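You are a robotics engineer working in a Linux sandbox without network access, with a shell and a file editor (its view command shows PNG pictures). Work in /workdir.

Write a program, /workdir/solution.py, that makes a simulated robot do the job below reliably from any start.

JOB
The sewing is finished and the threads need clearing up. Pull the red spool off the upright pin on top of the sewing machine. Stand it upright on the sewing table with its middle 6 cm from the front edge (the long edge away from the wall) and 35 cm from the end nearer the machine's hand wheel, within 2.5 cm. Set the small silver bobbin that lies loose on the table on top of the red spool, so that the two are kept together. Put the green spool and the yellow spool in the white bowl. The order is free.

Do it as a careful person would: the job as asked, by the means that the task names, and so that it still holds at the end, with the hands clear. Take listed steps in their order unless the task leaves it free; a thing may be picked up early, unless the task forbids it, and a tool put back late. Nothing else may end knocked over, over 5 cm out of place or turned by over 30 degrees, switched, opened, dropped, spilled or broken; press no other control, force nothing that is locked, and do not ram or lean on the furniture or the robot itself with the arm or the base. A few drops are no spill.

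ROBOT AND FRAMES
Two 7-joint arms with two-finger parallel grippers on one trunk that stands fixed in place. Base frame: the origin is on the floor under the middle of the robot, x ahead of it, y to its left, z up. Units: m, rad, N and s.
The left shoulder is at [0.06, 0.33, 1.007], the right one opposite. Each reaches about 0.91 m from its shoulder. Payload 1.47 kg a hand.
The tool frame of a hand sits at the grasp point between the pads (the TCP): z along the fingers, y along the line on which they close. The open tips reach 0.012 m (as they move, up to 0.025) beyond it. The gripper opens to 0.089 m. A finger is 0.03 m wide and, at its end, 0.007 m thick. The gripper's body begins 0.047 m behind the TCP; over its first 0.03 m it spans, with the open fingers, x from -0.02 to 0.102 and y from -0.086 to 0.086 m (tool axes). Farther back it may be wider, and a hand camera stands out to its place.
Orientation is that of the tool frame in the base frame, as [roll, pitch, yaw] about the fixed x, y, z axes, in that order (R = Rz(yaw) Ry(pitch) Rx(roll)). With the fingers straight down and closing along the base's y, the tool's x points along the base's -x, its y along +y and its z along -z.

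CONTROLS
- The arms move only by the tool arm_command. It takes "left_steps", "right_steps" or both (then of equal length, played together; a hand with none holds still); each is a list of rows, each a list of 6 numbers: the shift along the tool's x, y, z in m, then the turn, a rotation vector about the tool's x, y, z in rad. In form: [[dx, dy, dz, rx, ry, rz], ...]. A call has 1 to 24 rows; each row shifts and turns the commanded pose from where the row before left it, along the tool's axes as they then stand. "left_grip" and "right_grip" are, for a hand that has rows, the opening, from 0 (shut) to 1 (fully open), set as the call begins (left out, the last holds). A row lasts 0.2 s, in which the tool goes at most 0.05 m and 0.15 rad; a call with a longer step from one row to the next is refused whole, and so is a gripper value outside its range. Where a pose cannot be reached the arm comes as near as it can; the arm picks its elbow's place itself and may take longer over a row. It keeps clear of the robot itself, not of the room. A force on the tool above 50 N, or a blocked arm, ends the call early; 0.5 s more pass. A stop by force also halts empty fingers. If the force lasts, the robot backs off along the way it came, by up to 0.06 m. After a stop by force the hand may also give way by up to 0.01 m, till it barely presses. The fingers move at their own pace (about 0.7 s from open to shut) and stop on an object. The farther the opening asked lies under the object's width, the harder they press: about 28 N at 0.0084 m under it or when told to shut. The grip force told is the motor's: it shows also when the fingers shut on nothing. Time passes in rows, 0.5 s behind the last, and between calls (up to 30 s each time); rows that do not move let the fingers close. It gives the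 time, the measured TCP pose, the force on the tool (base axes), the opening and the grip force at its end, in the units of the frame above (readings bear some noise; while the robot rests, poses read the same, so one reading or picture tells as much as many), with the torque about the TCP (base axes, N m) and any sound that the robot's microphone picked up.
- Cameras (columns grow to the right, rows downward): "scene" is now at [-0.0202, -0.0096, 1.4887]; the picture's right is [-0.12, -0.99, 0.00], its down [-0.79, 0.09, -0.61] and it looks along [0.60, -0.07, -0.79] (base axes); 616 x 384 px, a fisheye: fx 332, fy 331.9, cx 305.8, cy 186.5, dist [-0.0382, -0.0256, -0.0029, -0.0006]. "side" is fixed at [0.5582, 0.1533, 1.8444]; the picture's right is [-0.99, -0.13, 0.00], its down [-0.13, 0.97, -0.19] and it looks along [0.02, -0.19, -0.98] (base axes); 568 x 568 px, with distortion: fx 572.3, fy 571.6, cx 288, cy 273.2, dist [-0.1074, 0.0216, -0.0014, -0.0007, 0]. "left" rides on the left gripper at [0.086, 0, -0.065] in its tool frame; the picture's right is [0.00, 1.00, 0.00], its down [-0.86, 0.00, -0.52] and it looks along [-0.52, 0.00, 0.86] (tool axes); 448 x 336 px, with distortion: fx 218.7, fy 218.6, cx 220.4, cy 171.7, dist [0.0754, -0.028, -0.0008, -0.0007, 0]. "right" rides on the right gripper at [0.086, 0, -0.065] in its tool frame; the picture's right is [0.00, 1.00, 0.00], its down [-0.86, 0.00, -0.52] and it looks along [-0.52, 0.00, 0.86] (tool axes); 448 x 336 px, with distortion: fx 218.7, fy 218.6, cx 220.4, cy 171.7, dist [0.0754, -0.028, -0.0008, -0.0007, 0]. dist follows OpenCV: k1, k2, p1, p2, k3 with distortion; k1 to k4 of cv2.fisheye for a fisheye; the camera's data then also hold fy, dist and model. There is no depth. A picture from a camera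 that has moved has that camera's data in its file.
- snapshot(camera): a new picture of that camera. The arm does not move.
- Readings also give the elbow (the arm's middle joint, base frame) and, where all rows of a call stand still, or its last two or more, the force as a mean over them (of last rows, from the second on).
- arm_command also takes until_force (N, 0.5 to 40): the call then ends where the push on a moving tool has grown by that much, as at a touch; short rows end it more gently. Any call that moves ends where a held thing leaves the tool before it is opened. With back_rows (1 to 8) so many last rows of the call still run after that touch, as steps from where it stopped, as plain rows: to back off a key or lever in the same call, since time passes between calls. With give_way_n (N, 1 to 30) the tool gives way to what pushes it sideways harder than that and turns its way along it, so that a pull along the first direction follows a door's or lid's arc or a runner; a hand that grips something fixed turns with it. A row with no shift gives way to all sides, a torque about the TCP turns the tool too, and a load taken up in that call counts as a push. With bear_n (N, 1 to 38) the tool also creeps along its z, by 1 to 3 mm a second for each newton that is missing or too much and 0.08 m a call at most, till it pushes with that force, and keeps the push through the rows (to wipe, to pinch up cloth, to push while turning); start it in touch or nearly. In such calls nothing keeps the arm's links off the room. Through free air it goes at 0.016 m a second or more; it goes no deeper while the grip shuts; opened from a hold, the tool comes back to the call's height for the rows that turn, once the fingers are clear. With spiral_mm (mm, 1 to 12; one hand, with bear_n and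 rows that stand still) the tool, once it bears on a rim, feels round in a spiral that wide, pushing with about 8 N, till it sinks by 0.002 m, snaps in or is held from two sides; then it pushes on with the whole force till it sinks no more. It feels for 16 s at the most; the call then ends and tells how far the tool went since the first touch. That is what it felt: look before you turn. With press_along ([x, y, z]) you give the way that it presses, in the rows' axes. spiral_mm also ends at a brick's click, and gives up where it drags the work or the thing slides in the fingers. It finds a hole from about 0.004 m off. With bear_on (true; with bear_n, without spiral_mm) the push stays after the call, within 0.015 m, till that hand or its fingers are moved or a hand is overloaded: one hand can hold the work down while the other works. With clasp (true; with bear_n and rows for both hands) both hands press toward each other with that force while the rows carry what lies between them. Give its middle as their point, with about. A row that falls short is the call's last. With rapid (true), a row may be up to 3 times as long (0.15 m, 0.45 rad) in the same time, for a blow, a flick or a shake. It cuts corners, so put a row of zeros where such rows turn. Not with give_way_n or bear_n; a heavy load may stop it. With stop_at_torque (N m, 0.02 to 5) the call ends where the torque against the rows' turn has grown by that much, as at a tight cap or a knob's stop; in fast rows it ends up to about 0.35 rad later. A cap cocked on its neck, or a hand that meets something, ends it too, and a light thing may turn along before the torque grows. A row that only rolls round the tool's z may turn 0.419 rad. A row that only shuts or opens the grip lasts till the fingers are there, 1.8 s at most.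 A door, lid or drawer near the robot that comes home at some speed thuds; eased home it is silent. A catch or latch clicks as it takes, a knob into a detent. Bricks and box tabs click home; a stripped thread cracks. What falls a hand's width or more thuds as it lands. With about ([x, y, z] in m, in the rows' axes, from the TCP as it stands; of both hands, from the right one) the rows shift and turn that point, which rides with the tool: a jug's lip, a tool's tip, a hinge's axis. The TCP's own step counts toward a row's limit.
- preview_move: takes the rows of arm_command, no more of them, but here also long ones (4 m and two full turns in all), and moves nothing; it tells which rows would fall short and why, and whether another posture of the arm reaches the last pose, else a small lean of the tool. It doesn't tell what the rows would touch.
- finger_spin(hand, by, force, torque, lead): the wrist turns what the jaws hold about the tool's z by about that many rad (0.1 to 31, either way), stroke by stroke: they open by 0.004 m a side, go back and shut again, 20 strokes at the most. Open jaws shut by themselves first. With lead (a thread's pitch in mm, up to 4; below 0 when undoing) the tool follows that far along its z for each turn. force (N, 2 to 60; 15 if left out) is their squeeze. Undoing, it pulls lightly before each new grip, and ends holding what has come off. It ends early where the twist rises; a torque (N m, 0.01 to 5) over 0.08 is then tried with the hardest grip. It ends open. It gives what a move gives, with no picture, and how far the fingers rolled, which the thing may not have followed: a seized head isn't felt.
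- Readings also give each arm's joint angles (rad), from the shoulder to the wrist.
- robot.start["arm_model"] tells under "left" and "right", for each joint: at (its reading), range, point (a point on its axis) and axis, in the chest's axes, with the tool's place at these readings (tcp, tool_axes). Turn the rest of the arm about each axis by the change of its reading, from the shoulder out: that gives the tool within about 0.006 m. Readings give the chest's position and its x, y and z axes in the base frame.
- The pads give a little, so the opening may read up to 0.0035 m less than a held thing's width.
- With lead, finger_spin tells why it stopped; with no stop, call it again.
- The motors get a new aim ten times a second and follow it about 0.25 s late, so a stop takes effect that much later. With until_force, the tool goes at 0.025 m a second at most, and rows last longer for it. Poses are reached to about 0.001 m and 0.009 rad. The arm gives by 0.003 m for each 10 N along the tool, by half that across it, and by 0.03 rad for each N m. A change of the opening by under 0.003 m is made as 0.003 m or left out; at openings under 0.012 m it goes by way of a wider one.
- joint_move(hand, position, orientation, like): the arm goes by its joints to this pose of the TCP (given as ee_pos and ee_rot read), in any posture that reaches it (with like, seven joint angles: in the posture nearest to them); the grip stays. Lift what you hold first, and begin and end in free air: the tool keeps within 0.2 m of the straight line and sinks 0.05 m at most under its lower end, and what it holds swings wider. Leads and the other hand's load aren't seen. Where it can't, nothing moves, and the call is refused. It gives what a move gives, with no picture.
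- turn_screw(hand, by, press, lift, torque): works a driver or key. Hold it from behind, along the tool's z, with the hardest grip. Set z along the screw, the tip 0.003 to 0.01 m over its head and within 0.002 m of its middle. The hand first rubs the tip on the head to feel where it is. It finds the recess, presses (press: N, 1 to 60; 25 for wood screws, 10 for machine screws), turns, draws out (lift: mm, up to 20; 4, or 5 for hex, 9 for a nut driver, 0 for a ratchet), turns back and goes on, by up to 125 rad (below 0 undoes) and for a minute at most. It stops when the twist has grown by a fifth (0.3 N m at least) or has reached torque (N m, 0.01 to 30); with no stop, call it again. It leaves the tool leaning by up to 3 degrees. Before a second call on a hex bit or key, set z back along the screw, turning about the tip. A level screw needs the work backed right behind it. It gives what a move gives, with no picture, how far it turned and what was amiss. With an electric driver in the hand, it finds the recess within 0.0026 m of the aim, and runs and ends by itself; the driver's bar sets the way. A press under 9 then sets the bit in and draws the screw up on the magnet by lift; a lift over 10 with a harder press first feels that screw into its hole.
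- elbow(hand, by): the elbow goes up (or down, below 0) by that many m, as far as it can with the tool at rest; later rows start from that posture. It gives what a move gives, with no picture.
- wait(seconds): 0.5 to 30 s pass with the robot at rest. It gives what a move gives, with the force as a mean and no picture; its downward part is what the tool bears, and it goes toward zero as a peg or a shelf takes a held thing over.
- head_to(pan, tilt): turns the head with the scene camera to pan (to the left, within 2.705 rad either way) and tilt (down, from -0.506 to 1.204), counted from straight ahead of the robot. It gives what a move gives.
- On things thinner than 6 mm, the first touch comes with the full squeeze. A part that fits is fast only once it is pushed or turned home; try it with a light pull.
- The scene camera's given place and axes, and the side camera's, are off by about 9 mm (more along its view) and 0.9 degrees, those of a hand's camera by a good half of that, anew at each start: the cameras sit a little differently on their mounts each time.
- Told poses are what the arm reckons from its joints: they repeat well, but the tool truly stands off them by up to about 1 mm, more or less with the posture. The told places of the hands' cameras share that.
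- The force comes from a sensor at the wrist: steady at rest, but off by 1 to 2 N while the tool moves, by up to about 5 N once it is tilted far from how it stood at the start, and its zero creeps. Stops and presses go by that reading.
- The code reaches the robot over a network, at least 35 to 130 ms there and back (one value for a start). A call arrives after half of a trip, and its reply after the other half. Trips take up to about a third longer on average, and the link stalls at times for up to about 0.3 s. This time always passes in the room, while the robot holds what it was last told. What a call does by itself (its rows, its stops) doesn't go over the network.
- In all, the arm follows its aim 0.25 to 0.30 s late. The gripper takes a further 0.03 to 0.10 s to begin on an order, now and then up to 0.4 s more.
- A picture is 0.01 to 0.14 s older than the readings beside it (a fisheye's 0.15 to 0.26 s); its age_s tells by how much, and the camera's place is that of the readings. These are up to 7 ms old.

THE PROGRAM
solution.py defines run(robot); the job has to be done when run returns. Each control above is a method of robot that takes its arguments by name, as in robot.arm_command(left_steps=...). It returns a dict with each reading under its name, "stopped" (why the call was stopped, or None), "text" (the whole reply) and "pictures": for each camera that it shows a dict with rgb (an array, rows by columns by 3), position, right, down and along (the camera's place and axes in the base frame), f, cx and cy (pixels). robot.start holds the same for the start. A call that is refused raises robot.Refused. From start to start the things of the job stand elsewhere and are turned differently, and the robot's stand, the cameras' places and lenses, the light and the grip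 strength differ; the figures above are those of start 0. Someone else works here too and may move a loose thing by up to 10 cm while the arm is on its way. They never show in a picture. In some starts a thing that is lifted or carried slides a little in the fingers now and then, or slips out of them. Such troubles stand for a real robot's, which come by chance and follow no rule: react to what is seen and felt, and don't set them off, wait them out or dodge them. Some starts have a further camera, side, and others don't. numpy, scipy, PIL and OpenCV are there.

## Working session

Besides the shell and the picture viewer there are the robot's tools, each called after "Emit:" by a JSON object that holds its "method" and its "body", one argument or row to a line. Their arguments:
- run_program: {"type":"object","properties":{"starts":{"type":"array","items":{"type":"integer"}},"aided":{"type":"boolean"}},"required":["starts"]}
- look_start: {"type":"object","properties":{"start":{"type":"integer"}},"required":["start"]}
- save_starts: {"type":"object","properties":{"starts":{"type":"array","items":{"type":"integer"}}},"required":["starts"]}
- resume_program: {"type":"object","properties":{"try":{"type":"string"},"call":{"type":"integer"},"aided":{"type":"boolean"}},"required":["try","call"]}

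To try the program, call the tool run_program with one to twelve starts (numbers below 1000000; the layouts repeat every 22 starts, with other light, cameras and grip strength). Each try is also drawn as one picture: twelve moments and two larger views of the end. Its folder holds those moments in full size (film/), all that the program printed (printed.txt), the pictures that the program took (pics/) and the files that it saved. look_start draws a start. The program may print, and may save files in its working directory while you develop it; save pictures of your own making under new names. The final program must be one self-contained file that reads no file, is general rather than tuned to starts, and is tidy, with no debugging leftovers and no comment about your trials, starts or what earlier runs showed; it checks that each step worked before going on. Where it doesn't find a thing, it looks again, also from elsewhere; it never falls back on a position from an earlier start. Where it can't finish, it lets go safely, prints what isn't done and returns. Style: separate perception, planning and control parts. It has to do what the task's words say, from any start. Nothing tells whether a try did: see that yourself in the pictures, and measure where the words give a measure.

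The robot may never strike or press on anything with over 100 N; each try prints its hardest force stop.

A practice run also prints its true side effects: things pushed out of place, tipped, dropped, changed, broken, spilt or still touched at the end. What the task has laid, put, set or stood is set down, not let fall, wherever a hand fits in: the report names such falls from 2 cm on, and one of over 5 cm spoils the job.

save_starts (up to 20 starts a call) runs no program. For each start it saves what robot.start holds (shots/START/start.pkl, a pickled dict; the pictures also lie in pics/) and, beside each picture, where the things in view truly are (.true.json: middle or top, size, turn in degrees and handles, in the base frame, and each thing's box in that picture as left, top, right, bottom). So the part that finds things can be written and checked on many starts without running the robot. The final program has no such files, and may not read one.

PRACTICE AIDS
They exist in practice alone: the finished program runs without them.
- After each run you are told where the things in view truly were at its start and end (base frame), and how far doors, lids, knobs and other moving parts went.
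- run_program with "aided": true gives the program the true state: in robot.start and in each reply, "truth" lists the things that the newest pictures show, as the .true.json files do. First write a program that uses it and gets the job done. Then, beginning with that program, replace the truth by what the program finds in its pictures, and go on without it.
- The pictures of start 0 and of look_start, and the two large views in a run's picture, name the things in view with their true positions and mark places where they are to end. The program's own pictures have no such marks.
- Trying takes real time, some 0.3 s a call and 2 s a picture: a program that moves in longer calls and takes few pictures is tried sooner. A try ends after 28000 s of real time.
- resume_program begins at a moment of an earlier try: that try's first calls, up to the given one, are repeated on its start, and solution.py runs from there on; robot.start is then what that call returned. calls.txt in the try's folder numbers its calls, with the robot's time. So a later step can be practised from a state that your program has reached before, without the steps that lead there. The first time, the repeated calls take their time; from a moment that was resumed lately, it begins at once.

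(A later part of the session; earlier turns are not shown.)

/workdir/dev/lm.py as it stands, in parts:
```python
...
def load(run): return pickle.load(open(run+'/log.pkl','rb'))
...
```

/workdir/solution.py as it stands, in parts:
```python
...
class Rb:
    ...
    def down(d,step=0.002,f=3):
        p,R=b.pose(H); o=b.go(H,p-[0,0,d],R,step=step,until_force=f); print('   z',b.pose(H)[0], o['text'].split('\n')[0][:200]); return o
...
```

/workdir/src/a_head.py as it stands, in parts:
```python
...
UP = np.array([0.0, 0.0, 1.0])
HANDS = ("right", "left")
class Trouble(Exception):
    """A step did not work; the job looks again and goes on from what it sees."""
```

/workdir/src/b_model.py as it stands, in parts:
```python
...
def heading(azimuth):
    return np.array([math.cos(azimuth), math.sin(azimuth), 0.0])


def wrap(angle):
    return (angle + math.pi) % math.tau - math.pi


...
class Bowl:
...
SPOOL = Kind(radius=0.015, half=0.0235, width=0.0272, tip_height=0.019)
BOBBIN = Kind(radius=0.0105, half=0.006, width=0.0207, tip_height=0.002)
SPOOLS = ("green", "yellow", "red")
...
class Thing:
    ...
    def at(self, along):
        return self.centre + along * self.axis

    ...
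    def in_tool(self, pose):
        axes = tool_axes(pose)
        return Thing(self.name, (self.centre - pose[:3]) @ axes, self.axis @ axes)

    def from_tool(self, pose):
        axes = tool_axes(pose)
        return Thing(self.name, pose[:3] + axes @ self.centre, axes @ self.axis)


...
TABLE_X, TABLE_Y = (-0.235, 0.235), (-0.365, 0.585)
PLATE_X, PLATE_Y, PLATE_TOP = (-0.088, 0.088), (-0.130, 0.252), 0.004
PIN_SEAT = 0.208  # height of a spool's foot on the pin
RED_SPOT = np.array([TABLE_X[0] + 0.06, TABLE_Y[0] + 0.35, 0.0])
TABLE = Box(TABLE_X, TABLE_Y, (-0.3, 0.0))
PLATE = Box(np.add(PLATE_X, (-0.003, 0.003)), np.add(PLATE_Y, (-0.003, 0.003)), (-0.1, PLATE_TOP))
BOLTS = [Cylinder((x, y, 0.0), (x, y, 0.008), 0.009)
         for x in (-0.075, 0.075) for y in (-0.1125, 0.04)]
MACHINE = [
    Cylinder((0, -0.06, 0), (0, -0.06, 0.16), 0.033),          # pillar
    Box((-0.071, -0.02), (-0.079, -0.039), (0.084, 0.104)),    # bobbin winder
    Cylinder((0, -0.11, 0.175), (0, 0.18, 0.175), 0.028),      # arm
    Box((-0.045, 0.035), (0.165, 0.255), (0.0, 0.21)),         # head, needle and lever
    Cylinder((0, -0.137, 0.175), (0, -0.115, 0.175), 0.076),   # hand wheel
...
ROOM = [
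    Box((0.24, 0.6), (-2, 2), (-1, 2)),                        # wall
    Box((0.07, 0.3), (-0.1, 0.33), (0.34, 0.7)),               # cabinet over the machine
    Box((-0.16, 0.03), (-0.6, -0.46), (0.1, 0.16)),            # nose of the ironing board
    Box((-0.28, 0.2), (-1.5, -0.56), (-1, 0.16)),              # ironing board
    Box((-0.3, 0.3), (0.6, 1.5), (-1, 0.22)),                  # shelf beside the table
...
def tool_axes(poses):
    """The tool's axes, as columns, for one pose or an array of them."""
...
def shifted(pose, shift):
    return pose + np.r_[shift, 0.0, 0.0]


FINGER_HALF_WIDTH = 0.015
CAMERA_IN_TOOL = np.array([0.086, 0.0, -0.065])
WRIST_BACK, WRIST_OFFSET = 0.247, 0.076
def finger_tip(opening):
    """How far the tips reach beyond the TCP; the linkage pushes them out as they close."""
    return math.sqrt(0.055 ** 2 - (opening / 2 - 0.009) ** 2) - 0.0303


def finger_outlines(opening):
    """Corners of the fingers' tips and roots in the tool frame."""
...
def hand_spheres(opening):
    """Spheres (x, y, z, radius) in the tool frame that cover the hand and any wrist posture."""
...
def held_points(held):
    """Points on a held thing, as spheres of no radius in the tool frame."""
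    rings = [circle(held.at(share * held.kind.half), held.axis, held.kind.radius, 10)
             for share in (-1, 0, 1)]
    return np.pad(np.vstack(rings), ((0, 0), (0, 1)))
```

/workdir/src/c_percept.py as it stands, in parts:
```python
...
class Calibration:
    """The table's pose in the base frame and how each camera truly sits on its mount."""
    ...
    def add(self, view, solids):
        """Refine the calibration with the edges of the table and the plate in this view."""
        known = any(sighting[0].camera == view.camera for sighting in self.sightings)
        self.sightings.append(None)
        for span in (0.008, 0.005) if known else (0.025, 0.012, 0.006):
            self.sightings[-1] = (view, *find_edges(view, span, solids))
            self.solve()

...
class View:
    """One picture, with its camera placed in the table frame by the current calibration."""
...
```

```bash
cd /workdir/src; cat > d_plan.py <<'E'
# ======================================================================================
# Planning
# ======================================================================================

ARM_REACH = 0.649      # from the shoulder to the wrist
LEAST_ROOM = 0.004     # between the hand and anything that it is not meant to touch
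GOOD_ROOM = 0.018
APPROACH_PLAY = 0.019  # how much wider than a thing the jaws are on the way to it
RELEASE_PLAY = 0.013


@dataclass
class Grasp:
    hand: str
    pose: np.ndarray
    hover: np.ndarray   # where the straight approach begins
    lifted: np.ndarray
    cost: float


@dataclass
class Placement:
    pose: np.ndarray
    above: np.ndarray   # where the straight descent begins
    look: np.ndarray    # from where the camera sees the spot past the held thing
    cost: float


@dataclass
class Spot:
    """Where a thing may be set down."""
    foot: np.ndarray
    cost: float = 0.0
    rise: float = 0.012       # of the descent
    upright: bool = True      # if not, the thing keeps the lean with which it was picked up
    aside: tuple = (0.0, 0.0)  # shift of the foot: distance, and direction from the hand's azimuth


def between(start, end, step, turn):
    """Evenly spaced poses from start to end, both included."""
    change = end - start
    count = max(1, math.ceil(np.linalg.norm(change[:3]) / step), math.ceil(np.hypot(*change[3:]) / turn))
    return np.linspace(start, end, count + 1)


def viewpoint(aim, distance, azimuth, tilt):
    """The pose from which the hand's camera looks at a point of the table from that distance."""
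    pose = np.array([*aim, 0.0, math.radians(azimuth), math.radians(tilt)])
    sight = np.array([-0.52, 0.0, 0.855])
    return shifted(pose, -tool_axes(pose) @ (CAMERA_IN_TOOL + distance * sight))


def grasp_pose(point, tip_height, azimuth, tilt, width):
    """The pose that has the pads around a point and their lowest corners at that height."""
    pose = np.array([point[0], point[1], tip_height, azimuth, tilt])
    side = 1.0 if tilt >= 0 else -1.0
    corner = tool_axes(pose) @ (-side * FINGER_HALF_WIDTH, 0.0, finger_tip(width))
    behind = side * 0.012 * (1 - abs(tilt) / (math.pi / 4))
    return shifted(pose, -corner - behind * heading(azimuth))


class Planner:
    """Chooses grasps, placements and routes that are in reach and clear of the obstacles."""

    def __init__(self, shoulders, loose):
        self.shoulders = shoulders
        self.solids = MACHINE + BOLTS + ROOM + list(loose)

    def room(self, poses, opening=None, held=None):
        """Least gap between the obstacles and the hand, or what it holds, at each pose."""
        spheres = np.vstack(([] if opening is None else [hand_spheres(opening)])
                            + ([] if held is None else [held_points(held)]))
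        flat = np.reshape(poses, (-1, 5))
        points = flat[:, None, :3] + spheres[:, :3] @ tool_axes(flat).transpose(0, 2, 1)
        radii = spheres[:, 3]
        low, high = points.min((0, 1)) - 0.08, points.max((0, 1)) + 0.08
        # The height of the table is known well, so the finger tips may come closer to it.
        gaps = (np.minimum(TABLE.distance(points), PLATE.distance(points)) - radii)
        gaps *= np.where(radii > 0, 1.0, 7.0)
        for solid in self.solids:
            if (solid.outline.min(0) < high).all() and (solid.outline.max(0) > low).all():
                gaps = np.minimum(gaps, solid.distance(points) - radii)
        return gaps.min(1).reshape(np.shape(poses)[:-1])

    def bearing(self, hand, point):
        offset = point[:2] - self.shoulders[hand][:2]
        return math.atan2(offset[1], offset[0])

    def slack(self, hand, poses):
        """How far the arm is from being stretched out or folded up at each pose."""
        offset = poses[..., :3] - self.shoulders[hand]
        along = tool_axes(poses)[..., 2]
        out = offset / np.linalg.norm(offset, axis=-1, keepdims=True) + 1.2 * UP
        out -= along * (out * along).sum(-1, keepdims=True)
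        out /= np.linalg.norm(out, axis=-1, keepdims=True) + 1e-9
        span = np.linalg.norm(offset - WRIST_BACK * along - WRIST_OFFSET * out, axis=-1)
        return np.minimum(ARM_REACH - span, span - 0.19)

    def strain(self, hand, pose):
        """Cost of a pose for the arm; infinite where it is out of reach."""
        slack = self.slack(hand, pose)
        if slack < 0.012:
            return math.inf
        return (pose[3] - self.bearing(hand, pose)) ** 2 + 20 * max(0.0, 0.06 - slack)

    @staticmethod
    def tightness(room):
        return 120 * max(0.0, GOOD_ROOM - room) if room >= LEAST_ROOM else math.inf

    def grasp_poses(self, hand, thing):
        """Ways to put the jaws across a thing's axis, each with a cost of its own."""
        bearing, kind = self.bearing(hand, thing.centre), thing.kind
        if thing.upright:
            azimuths, tilts = bearing + np.radians(np.arange(-90, 91, 10)), np.arange(0, 81, 8)
            holds = [(0.0, kind.tip_height, 0.0)]
            if kind is BOBBIN:
                holds.append((0.0, PLATE_TOP + kind.tip_height, 1.0))
        else:
            along = math.atan2(thing.axis[1], thing.axis[0]) - bearing
            azimuths = [bearing + wrap(along + half_turn) for half_turn in (0, math.pi)]
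            azimuths = [azimuth for azimuth in azimuths if abs(azimuth - bearing) < 2.7]
            tilts = np.arange(-32, 73, 8)
            holds = [(0.0, 0.003, 0.0), (0.35 * kind.half, 0.003, 0.1), (0.0, 0.009, 0.6)]
        for azimuth, tilt, (along, height, cost) in itertools.product(azimuths, np.radians(tilts), holds):
            pose = grasp_pose(thing.at(along), thing.bottom + height, azimuth, tilt, kind.width)
            yield pose, cost + 1.5 * (tilt - 0.6) ** 2

    def grasps(self, hand, thing):
        """All clear grasps of a thing by one hand, the best first."""
        opening = thing.kind.width + APPROACH_PLAY
        rise = 0.045 if thing.bottom > PIN_SEAT / 2 else 0.015
        found = []
        for pose, cost in self.grasp_poses(hand, thing):
            lifted = shifted(pose, rise * UP)
            cost += max(self.strain(hand, pose), self.strain(hand, lifted))
            if cost == math.inf:
                continue
            room = self.room(between(pose, lifted, 0.015, 1.0), opening).min()
            if room < LEAST_ROOM:
                continue
            back = -tool_axes(pose)[:, 2]
            for detour, way in enumerate((back + 0.4 * UP, UP, back - 0.6 * back[2] * UP + 1e-3 * UP)):
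                hover = shifted(pose, 0.06 * way / np.linalg.norm(way))
                least = min(room, self.room(between(pose, hover, 0.012, 1.0), opening).min())
                if least >= LEAST_ROOM and self.slack(hand, hover) > 0.012:
                    found.append(Grasp(hand, pose, hover, lifted, cost + 0.2 * detour + self.tightness(least)))
                    if least > 0.9 * room:
                        break
        return sorted(found, key=lambda grasp: grasp.cost)

    def placements(self, hand, held, spots, pose, keep=0.2):
        """All clear ways to set down a thing that is held at that pose, the best first."""
        found = []
        for spot in spots:
            tilt = math.atan2(held.axis[0], -held.axis[2]) if spot.upright else pose[4]
            if not -0.6 < tilt < 1.62:
                continue
            for azimuth in self.bearing(hand, spot.foot) + np.radians(np.arange(-80, 81, 10)):
                end = np.array([0.0, 0.0, 0.0, azimuth, tilt])
                thing = held.from_tool(end)
                foot = spot.foot + spot.aside[0] * heading(azimuth + spot.aside[1])
                end[:3] = foot - (*thing.centre[:2], thing.bottom)
                above = shifted(end, spot.rise * UP)
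                look = shifted(above, 0.012 * UP - 0.04 * heading(azimuth))
                cost = spot.cost + keep * (azimuth - pose[3]) ** 2
                cost += max(self.strain(hand, end), self.strain(hand, above))
                if cost < math.inf:
                    found.append(Placement(end, above, look, cost))
        if not found:
            return []
        ends, aboves, looks = (np.array([getattr(place, name) for place in found])
                               for name in ("pose", "above", "look"))
        way_in = np.stack([shifted(ends, 0.01 * UP), (shifted(ends, 0.01 * UP) + aboves) / 2, aboves, looks])
        way_out = np.stack([shifted(ends, height * UP) for height in (0.0, 0.02, 0.05)] + [aboves, looks])
        rooms = np.minimum(self.room(way_out, held.kind.width + RELEASE_PLAY).min(0),
                           2.5 * self.room(way_in, held=held).min(0))
        found = [replace(place, cost=place.cost + self.tightness(room)) for place, room in zip(found, rooms)]
        return sorted((place for place in found if place.cost < math.inf), key=lambda place: place.cost)

    def route(self, hand, start, goal, opening, held=None):
        """Poses of a clear way to the goal. A load stays low and over the table where it can."""
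        nodes = [start, goal] + [
            shifted(end, up * UP - back * heading(end[3])) for end in (start, goal)
            for up, back in itertools.product((0.0, 0.03, 0.07, 0.14), (0.0, 0.05, 0.11)) if up or back]
        low = min(start[2], goal[2])
        for point in itertools.product((-0.32, -0.2, -0.16, -0.12), np.arange(-0.35, 0.36, 0.07),
                                       (low, low + 0.05, low + 0.11, 0.32)):
            done, left = (np.linalg.norm(end[:3] - point) for end in (start, goal))
            nodes.append(np.r_[point, start[3:] + (goal[3:] - start[3:]) * done / (done + left + 1e-9)])
        nodes = np.array(nodes)
        rooms = self.room(nodes, opening, held)
        usable = (rooms > GOOD_ROOM) & (self.slack(hand, nodes) > 0.02)
        usable[:2] = True
        nodes, rooms = nodes[usable], rooms[usable]
        lengths = np.linalg.norm((nodes[:, None] - nodes) * (1, 1, 1, 0.1, 0.1), axis=-1)
        risks = np.ones(len(nodes))
        if held is not None:
            beyond = np.maximum(TABLE_X[0] + 0.015 - nodes[:, 0], 0)
            risks += 25 * np.maximum(nodes[:, 2] - low, 0) + 200 * beyond
        costs = lengths * (risks[:, None] + risks) / 2 + 0.03
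        checked = set()
        for _ in range(400):
            total, before = dijkstra(costs, indices=0, return_predecessors=True)
            if not np.isfinite(total[1]):
                break
            chain = [1]
            while chain[0] != 0:
                chain.insert(0, before[chain[0]])
            for a, b in zip(chain, chain[1:]):
                if (a, b) not in checked:
                    if not self.is_clear(hand, nodes[[a, b]], rooms[[a, b]], opening, held):
                        costs[a, b] = costs[b, a] = 0  # no edge
                        break
                    checked.add((a, b))
            else:
                return list(nodes[chain[1:]])
        return None

    def is_clear(self, hand, ends, rooms, opening, held):
        """Whether a straight move keeps good room, or at least what its tight ends have."""
        poses = between(*ends, 0.01, 0.06)
        gone = np.linalg.norm(poses[:, None, :3] - ends[:, :3], axis=-1)
        needed = np.minimum((rooms - 0.002 + 0.1 * gone).min(1), 0.014)
        return (self.slack(hand, poses[1:]) > 0.005).all() and (self.room(poses, opening, held) >= needed).all()


def bowl_spots(bowl, upright):
    """Spots in the bowl; the far side first, so that the near side stays free."""
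    return [Spot(bowl.centre + (Bowl.FLOOR + height) * UP, cost + 0.15 * abs(direction),
                 Bowl.HEIGHT - Bowl.FLOOR - height + 0.012, upright, (distance, direction))
            for distance, height, cost in ((0.018, 0.0, 0.0), (0.029, 0.008, 2.0), (0.015, 0.026, 5.0))
            for direction in np.radians(np.arange(-135, 181, 45))]


def red_spots():
    """The red spool's spot, and a few close by in case it is tight there."""
    return [Spot(RED_SPOT + (x, y, 0.0), 70 * math.hypot(x, y))
            for x, y in ((0, 0), (0, -0.012), (0, 0.012), (0.012, 0), (-0.012, 0))]


def spare_spots(others, near, upright):
    """Open places on the table, away from the red spool's spot, nearest first."""
    feet = [np.array([x, y, 0.0]) for x in (-0.175, -0.135) for y in np.arange(-0.29, 0.2, 0.04)]
    feet = [foot for foot in feet if np.linalg.norm(foot - RED_SPOT) > 0.08
            and all(solid.distance(foot + 0.03 * UP) > 0.05 for solid in others)]
    feet.sort(key=lambda foot: np.linalg.norm(foot[:2] - near[:2]))
    return [Spot(foot, 3 * np.linalg.norm(foot[:2] - near[:2]), upright=upright) for foot in feet[:6]]


E
cat > e_ctrl.py <<'E'
# ======================================================================================
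# Control
# ======================================================================================

FULL_OPENING = 0.0887
READY_POSITION = {"right": (0.44, -0.40, 1.10), "left": (0.44, 0.42, 1.10)}
READY_AXES = tool_axes([0.0, 0.0, 0.0, 0.0, math.radians(30)])
READY_JOINTS = np.array([-0.2, -0.7, 0.0, 2.45, 0.15, 0.95, -0.25])


class Body:
    """The robot's arms and cameras, addressed in the table frame."""

    def __init__(self, robot, calibration):
        self.robot, self.calibration, self.readings = robot, calibration, robot.start

    def call(self, name, **arguments):
        try:
            reply = getattr(self.robot, name)(**arguments)
        except self.robot.Refused as refusal:
            raise Trouble(f"{name} was refused: {refusal}") from refusal
        if "left_ee_pos" in reply:
            self.readings = reply
        return reply

    def to_table(self, point):
        origin, axes = self.calibration.frame()
        return (np.array(point) - origin) @ axes

    def shoulders(self):
        chest = np.array(self.readings["chest position"])
        return {hand: self.to_table(chest + self.robot.start["arm_model"][hand]["point"][0])
                for hand in HANDS}

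    def tool(self, hand):
        """Position and axes of the tool in the base frame."""
        return (np.array(self.readings[f"{hand}_ee_pos"]),
                Rotation.from_euler("xyz", self.readings[f"{hand}_ee_rot"]).as_matrix())

    def as_pose(self, hand, position, axes):
        position, axes = self.to_table(position), self.calibration.frame()[1].T @ axes
        out = position - self.shoulders()[hand]
        bearing = math.atan2(out[1], out[0])
        azimuth = bearing + wrap(math.atan2(axes[0, 1], -axes[1, 1]) - bearing)
        return np.r_[position, azimuth, math.atan2(axes[:, 2] @ heading(azimuth), -axes[2, 2])]

    def pose(self, hand):
        return self.as_pose(hand, *self.tool(hand))

    def ready_pose(self, hand):
        return self.as_pose(hand, READY_POSITION[hand], READY_AXES)

    def opening(self, hand):
        return self.readings[f"{hand}_gripper_width"]

    def rows(self, hand, poses):
        """Steps in the tool's own axes that lead from where it is through the poses."""
        origin, frame = self.calibration.frame()
        position, axes = self.tool(hand)
        rows = []
        for pose in poses:
            new_position, new_axes = origin + frame @ pose[:3], frame @ tool_axes(pose)
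            turn = Rotation.from_matrix(axes.T @ new_axes).as_rotvec()
            rows.append([float(value) for value in (*((new_position - position) @ axes), *turn)])
            position, axes = new_position, new_axes
        return rows

    def reaches(self, hand, path):
        """Whether the arm can follow the path from its present posture."""
        corners = [self.pose(hand), *path]
        for turn in (0.4, 0.8, 1.6):
            poses = [pose for ends in zip(corners, corners[1:]) for pose in between(*ends, 0.5, turn)[1:]]
            if len(poses) <= 24:
                break
        reply = self.call("preview_move", **{f"{hand}_steps": self.rows(hand, poses[:24])})
        return "fall short" not in reply["text"]

    def move(self, hand, target, step=0.035, touch=None):
        """Go straight to a pose. With touch (N), stop at a contact and tell whether there was one."""
        options = {} if touch is None else {"until_force": touch}
        poses = between(self.pose(hand), target, step, min(0.11, 5 * step))[1:]
        for first in range(0, len(poses), 24):
            rows = self.rows(hand, poses[first:first + 24])
            stopped = self.call("arm_command", **{f"{hand}_steps": rows}, **options)["stopped"]
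            if stopped and touch is not None:
                return True
            if stopped:
                raise Trouble(f"the {hand} hand {stopped}")
        error = self.pose(hand) - target
        if np.linalg.norm(error[:3]) > 0.006 or np.abs(error[3:]).max() > 0.05:
            raise Trouble(f"the {hand} hand fell short of its pose")
        return False

    def settle(self, hand, target):
        """Go to a pose close by, to within a fraction of a millimetre."""
        for _ in range(3):
            self.move(hand, target, step=0.01)
            if np.linalg.norm((self.pose(hand) - target)[:3]) < 0.0007:
                break

    def set_opening(self, hand, opening):
        grip = min(opening / FULL_OPENING, 1.0)
        self.call("arm_command", **{f"{hand}_steps": [[0.0] * 6], f"{hand}_grip": grip})

    def grips(self, hand, kind):
        return -0.0035 < self.opening(hand) - kind.width < 0.0045

    def unwind(self, hand):
        """Take the ready pose by the joints, with the elbow up and the wrist in mid range."""
        if (np.abs(self.readings[f"{hand}_joint angles"] - READY_JOINTS).max() > 0.45
                or np.linalg.norm(self.tool(hand)[0] - READY_POSITION[hand]) > 0.03):
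            self.call("joint_move", hand=hand, position=list(READY_POSITION[hand]),
                      orientation=Rotation.from_matrix(READY_AXES).as_euler("xyz").tolist(),
                      like=READY_JOINTS.tolist())

    def view(self, camera):
        picture = self.call("snapshot", camera=camera)["pictures"][camera]
        fingers = []
        if camera in HANDS:
            position, axes = self.tool(camera)
            fingers = [position + outline @ axes.T for outline in finger_outlines(self.opening(camera))]
        return View(camera, picture, self.calibration, fingers)


E
cat > ../dev/f_aided.py <<'E'
import time,pickle
SURVEY = {"right": [((-0.10, -0.22), 0.36, 0, 35), ((-0.15, -0.2), 0.25, -50, 35),
                    ((-0.12, -0.12), 0.27, 70, 45), ((-0.10, 0.0), 0.30, 20, 60)],
          "left": [((-0.13, 0.15), 0.36, 0, 40), ((-0.15, 0.2), 0.27, 45, 40), ((-0.13, 0.0), 0.27, -70, 45),((-0.10, 0.05), 0.30, -20, 60)]}
class Rec:
    def __init__(s,r): s.r=r; s.start=r.start; s.Refused=r.Refused; s.log=[('start','',{},dict(r.start,pictures={}))]; s.tag=''
    def __getattr__(s,n):
        def f(**k):
            o=getattr(s.r,n)(**k); s.log.append((n,s.tag,k,o))
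            if n=='preview_move' and 'short' in o['text']: print('   preview',o['text'][:170])
            if n=='joint_move': print('   jm',o['stopped'],o[k['hand']+'_joint angles'],o['time'])
            if o.get('stopped') and 'as was asked' not in o['stopped']: print('   STOP',n,o['stopped'][:200])
            return o
        return f
def run(robot):
    np.set_printoptions(precision=3,suppress=True,linewidth=200)
    rec=Rec(robot); cal=Calibration(); b=Body(rec,cal); things={}; W={}
    def look(c,tag):
        rec.tag=tag; b.view(c); T=rec.log[-1][3]['truth']
        for t in T:
            if t['name']=='sewing table' and not W: cal.table=np.array([t['centre'][0],t['centre'][1]-0.11,0.76,0]); W['ok']=1
        sp=[t for t in T if t['name']=='thread spool']
        for t in T:
            if t['name']=='batter bowl': W['bowl']=Bowl(b.to_table(t['centre']))
            if t['name']=='bobbin': things['bobbin']=Thing('bobbin',b.to_table(t['centre']))
        if len(sp)==3 and 'red' not in things:
            for n,t in zip(('green','yellow','red'),sorted(sp,key=lambda t:(t['centre'][2]>0.9,t['centre'][0]))): things[n]=Thing(n,b.to_table(t['centre']))
        elif 'red' in things:
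            for t in sp:
                c=b.to_table(t['centre']); n=min(SPOOLS,key=lambda n:np.linalg.norm(things[n].centre-c))
                if np.linalg.norm(things[n].centre-c)>0.01: print('   MOVED',tag,n,c-things[n].centre,t['tilt'])
                things[n]=Thing(n,c)
    def planner(wo=None): return Planner(b.shoulders(),[W['bowl']]+[t.solid() for n,t in things.items() if n!=wo])
    def go(h,p,held=None):
        t=time.time(); path=planner(held and held.name).route(h,b.pose(h),p,b.opening(h),held)
        if path is None: raise Trouble('no route')
        if len(path)>1: print('   route',[q[:3] for q in path],round(time.time()-t,1))
        for q in path: b.move(h,q,0.02 if held else 0.035)
    def park(h): go(h,b.ready_pose(h)); print('   q',b.readings[h+'_joint angles']); b.unwind(h); look('scene','park')
    def transfer(n,spots):
        P=planner(n); th=things[n]; t=time.time()
        G=sorted(P.grasps('right',th)+P.grasps('left',th),key=lambda g:g.cost); best=[]; seen=set()
        for g in G:
            key=(g.hand,round(g.pose[4],2))
            if key in seen or (best and g.cost>min(x[0] for x in best)): continue
            seen.add(key); pl=P.placements(g.hand,th.in_tool(g.pose),spots(),g.pose)
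            if pl: best.append((g.cost+pl[0].cost,g,pl[0]))
        print(n,th.centre,len(G),'plan',round(time.time()-t,1))
        for c,g,pl in sorted(best,key=lambda x:x[0]):
            h=g.hand; print('  ',h,round(c,2),g.pose[:3],np.degrees(g.pose[3:]).round(),'->',pl.pose[:3],np.degrees(pl.pose[3:]).round(),'room',P.room(g.pose,th.kind.width+APPROACH_PLAY))
            if b.reaches(h,[g.hover,g.pose,g.lifted,pl.look,pl.above,pl.pose]): break
        b.set_opening(h,th.kind.width+APPROACH_PLAY); go(h,g.hover); look(h,n+'hover')
        d=things[n].centre-th.centre
        if np.linalg.norm(d)>0.008: return transfer(n,spots)
        if b.move(h,g.pose,0.005,touch=4): print('   touch on approach',b.pose(h)-g.pose)
        look(h,n+'at'); b.set_opening(h,0); held=th.in_tool(b.pose(h)); print('   w',b.opening(h))
        try:
            b.move(h,g.lifted,0.01); things[n]=held.from_tool(b.pose(h)); look(h,n+'lift'); go(h,pl.look,held); things[n]=held.from_tool(b.pose(h)); e=things[n].centre; look(h,n+'look'); print('   slide',things[n].centre-e)
            held=things[n].in_tool(b.pose(h)); pl=planner(n).placements(h,held,spots(),b.pose(h),2.0)[0]
            b.settle(h,pl.above); things[n]=held.from_tool(b.pose(h)); look(h,n+'above')
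            b.move(h,shifted(pl.pose,0.008*UP),0.01); tch=b.move(h,shifted(pl.pose,-0.01*UP),0.0015,touch=3); print('   down',tch,(b.pose(h)-pl.pose)[:3],b.readings[h+'_contact_force'],b.opening(h))
            things[n]=held.from_tool(b.pose(h))
        except Trouble as t: print('   TROUBLE',t,b.pose(h),b.opening(h)); look(h,'slip')
        b.set_opening(h,th.kind.width+RELEASE_PLAY); b.move(h,shifted(b.pose(h),0.05*UP),0.01); look(h,n+'left'); print('   at',things[n].centre); park(h)
    try:
        b.call('head_to',pan=0.0,tilt=0.85); b.unwind('left'); b.unwind('right'); look('scene','first')
        for h in HANDS:
            for v in SURVEY[h]: go(h,viewpoint(*v)); look(h,'survey')
            park(h)
        for n in('green','yellow'): transfer(n,lambda:bowl_spots(W['bowl'],True))
        transfer('red',red_spots)
        transfer('bobbin',lambda:[Spot(things['red'].at(SPOOL.half))])
        for v in [((-0.175,-0.015),0.25,20,60),((-0.175,-0.015),0.25,20,35)]: go('right',viewpoint(*v)); look('right','end')
        park('right')
    finally: pickle.dump(rec.log,open('log.pkl','wb'))
E
cat a_head.py b_model.py c_percept.py d_plan.py e_ctrl.py ../dev/f_aided.py > ../solution.py
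cd ../dev; cat > plantest.py <<'E'
import sys,time,json,glob
exec(''.join(open(f'/workdir/src/{n}.py').read() for n in('a_head','b_model','d_plan')))
np.set_printoptions(precision=3,suppress=True,linewidth=200)
for s in map(int,sys.argv[1:]):
    T={}
    for f in glob.glob(f'../shots/{s}/pics/*.true.json'):
        for t in json.load(open(f))['things']: T[(t['name'],tuple(t['centre']))]=t
    tb=[k[1] for k in T if k[0]=='sewing table'][0]; o=np.array([tb[0],tb[1]-0.11,0.76])
    sp=sorted([np.array(k[1])-o for k in T if k[0]=='thread spool'],key=lambda c:(c[2]>0.1,c[0]))
    th={n:Thing(n,c) for n,c in zip(SPOOLS,sp)}; th['bobbin']=Thing('bobbin',np.array([k[1] for k in T if k[0]=='bobbin'][0])-o)
    bowl=Bowl(np.array([k[1] for k in T if k[0]=='batter bowl'][0])-o)
    S={'right':np.array([0.06,-0.33,1.007])-o,'left':np.array([0.06,0.33,1.007])-o}; out=f'{s}:'; t0=time.time()
    for n in('green','yellow','red','bobbin'):
        P=Planner(S,[bowl]+[t.solid() for k,t in th.items() if k!=n]); t=th[n]
        spots=bowl_spots(bowl,True) if n in('green','yellow') else red_spots() if n=='red' else [Spot(th['red'].at(SPOOL.half))]
        G=sorted(P.grasps('right',t)+P.grasps('left',t),key=lambda g:g.cost); best=[]; seen=set()
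        for g in G:
            key=(g.hand,round(g.pose[4],2))
            if key in seen or (best and g.cost>min(x[0] for x in best)): continue
            seen.add(key); pl=P.placements(g.hand,t.in_tool(g.pose),spots,g.pose)
            if pl: best.append((g.cost+pl[0].cost,g,pl[0]))
        if not best: out+=f' | {n} FAIL {len(G)} {t.centre}'; continue
        c,g,pl=min(best,key=lambda x:x[0]); held=t.in_tool(g.pose); r=P.route(g.hand,g.lifted,pl.look,t.kind.width,held)
        out+=f" | {g.hand[0]} {g.cost:.1f}+{pl.cost:.1f} az{math.degrees(g.pose[3]-P.bearing(g.hand,g.pose)):.0f} t{math.degrees(g.pose[4]):.0f} rm{P.room(g.pose,t.kind.width+APPROACH_PLAY)*1e3:.0f} n{r and len(r)}"
        th[n]=held.from_tool(pl.pose)
    print(out,f'{time.time()-t0:.0f}s')
E
python3 plantest.py $(seq 0 2 21) & python3 plantest.py $(seq 1 2 21) > /tmp/b; wait; cat /tmp/b
```

```text
0: | r 0.0+0.8 az-0 t40 rm49 n4 | r 0.0+1.6 az0 t24 rm54 n3 | l 1.3+0.0 az0 t40 rm7 n3 | l 3.0+1.3 az-0 t72 rm7 n2 10s
2: | l 0.0+0.8 az0 t40 rm49 n3 | l 0.5+1.7 az0 t32 rm26 n3 | r 1.4+0.0 az0 t48 rm7 n3 | bobbin FAIL 102 [-0.031 -0.187  0.006] 11s
4: | r 0.0+0.8 az0 t40 rm49 n3 | r 0.5+2.0 az-40 t24 rm21 n2 | l 1.3+0.0 az0 t40 rm7 n3 | r 0.2+1.7 az0 t16 rm21 n2 10s
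6: | r 0.0+0.8 az0 t40 rm35 n2 | r 1.1+1.6 az-20 t24 rm14 n4 | r 1.6+0.0 az-0 t56 rm7 n3 | r 0.2+1.7 az-0 t16 rm21 n2 7s
8: | r 0.0+0.8 az0 t40 rm49 n4 | r 1.0+6.4 az-10 t64 rm13 n4 | l 1.6+0.7 az0 t56 rm7 n3 | r 0.2+1.7 az0 t16 rm21 n3 4s
10: | r 0.3+0.9 az-20 t40 rm17 n4 | r 0.0+1.5 az0 t24 rm54 n3 | r 1.4+0.0 az0 t48 rm7 n3 | r 1.3+1.7 az40 t16 rm12 n2 9s
12: | r 0.8+0.8 az0 t40 rm12 n2 | r 0.0+1.5 az0 t24 rm27 n3 | r 1.6+0.0 az-0 t56 rm7 n3 | r 0.2+1.6 az0 t16 rm21 n2 11s
14: | r 0.0+0.8 az0 t40 rm49 n2 | r 0.0+1.5 az0 t24 rm48 n3 | r 1.8+0.6 az-0 t64 rm7 n2 | r 0.2+1.7 az0 t16 rm21 n2 11s
16: | r 1.3+3.7 az30 t64 rm13 n5 | r 0.0+2.4 az0 t32 rm46 n4 | l 1.3+0.0 az0 t40 rm7 n3 | l 1.2+1.7 az-20 t16 rm10 n2 4s
18: | r 0.3+1.8 az-10 t56 rm18 n4 | r 0.0+2.1 az0 t32 rm46 n4 | l 1.4+0.0 az0 t48 rm7 n3 | r 0.2+1.7 az0 t16 rm21 n2 4s
20: | l 0.2+1.0 az10 t24 rm20 n4 | r 0.0+3.1 az-0 t32 rm52 n4 | l 1.3+0.0 az0 t40 rm7 n3 | r 0.3+1.7 az0 t16 rm21 n3 8s
1: | l 0.0+0.8 az0 t40 rm46 n3 | r 0.0+3.5 az0 t32 rm52 n5 | l 1.3+0.0 az0 t40 rm7 n3 | l 0.2+1.6 az0 t16 rm21 n2 8s
3: | l 0.0+0.8 az10 t40 rm28 n4 | r 0.0+3.1 az-0 t32 rm52 n4 | l 1.3+0.0 az0 t40 rm7 n3 | r 1.9+1.6 az-10 t16 rm12 n3 8s
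5: | r 0.0+0.8 az0 t40 rm49 n2 | r 0.3+6.3 az20 t56 rm18 n2 | l 1.3+0.0 az0 t32 rm7 n3 | r 0.2+1.7 az0 t16 rm21 n2 9s
7: | l 0.0+0.8 az0 t40 rm46 n3 | r 0.0+2.6 az-0 t32 rm52 n3 | l 1.3+0.0 az0 t40 rm7 n3 | r 1.1+1.8 az50 t8 rm19 n2 9s
9: | l 0.0+0.9 az0 t40 rm49 n3 | l 0.3+1.7 az10 t32 rm26 n2 | l 1.3+0.0 az0 t32 rm7 n3 | l 0.2+1.6 az0 t16 rm21 n2 11s
11: | l 0.0+0.8 az0 t40 rm38 n2 | r 0.0+4.1 az-10 t32 rm22 n4 | l 1.3+0.0 az0 t40 rm7 n3 | r 0.2+1.7 az0 t16 rm21 n2 9s
13: | l 0.1+0.9 az-20 t40 rm20 n2 | r 0.0+3.4 az-0 t32 rm52 n3 | r 1.8+0.4 az-0 t64 rm7 n2 | r 0.2+1.6 az-0 t16 rm21 n1 11s
15: | l 0.0+0.8 az0 t40 rm21 n2 | l 0.0+1.5 az0 t24 rm30 n3 | r 1.4+1.0 az0 t48 rm7 n2 | r 0.2+1.7 az-0 t16 rm21 n2 14s
17: | l 0.0+0.8 az-0 t40 rm33 n4 | r 0.2+6.9 az-0 t56 rm18 n4 | r 1.8+0.0 az-0 t64 rm7 n3 | r 0.2+1.6 az-0 t16 rm21 n3 9s
19: | l 0.0+0.8 az0 t40 rm25 n4 | l 0.0+1.7 az0 t32 rm23 n3 | r 1.6+0.0 az-0 t56 rm7 n3 | r 0.2+1.7 az0 t16 rm21 n2 10s
21: | r 0.0+0.8 az10 t40 rm22 n2 | r 0.0+1.5 az-0 t24 rm29 n3 | r 1.4+0.0 az0 t40 rm7 n3 | r 0.2+1.7 az0 t16 rm21 n3 10s
```

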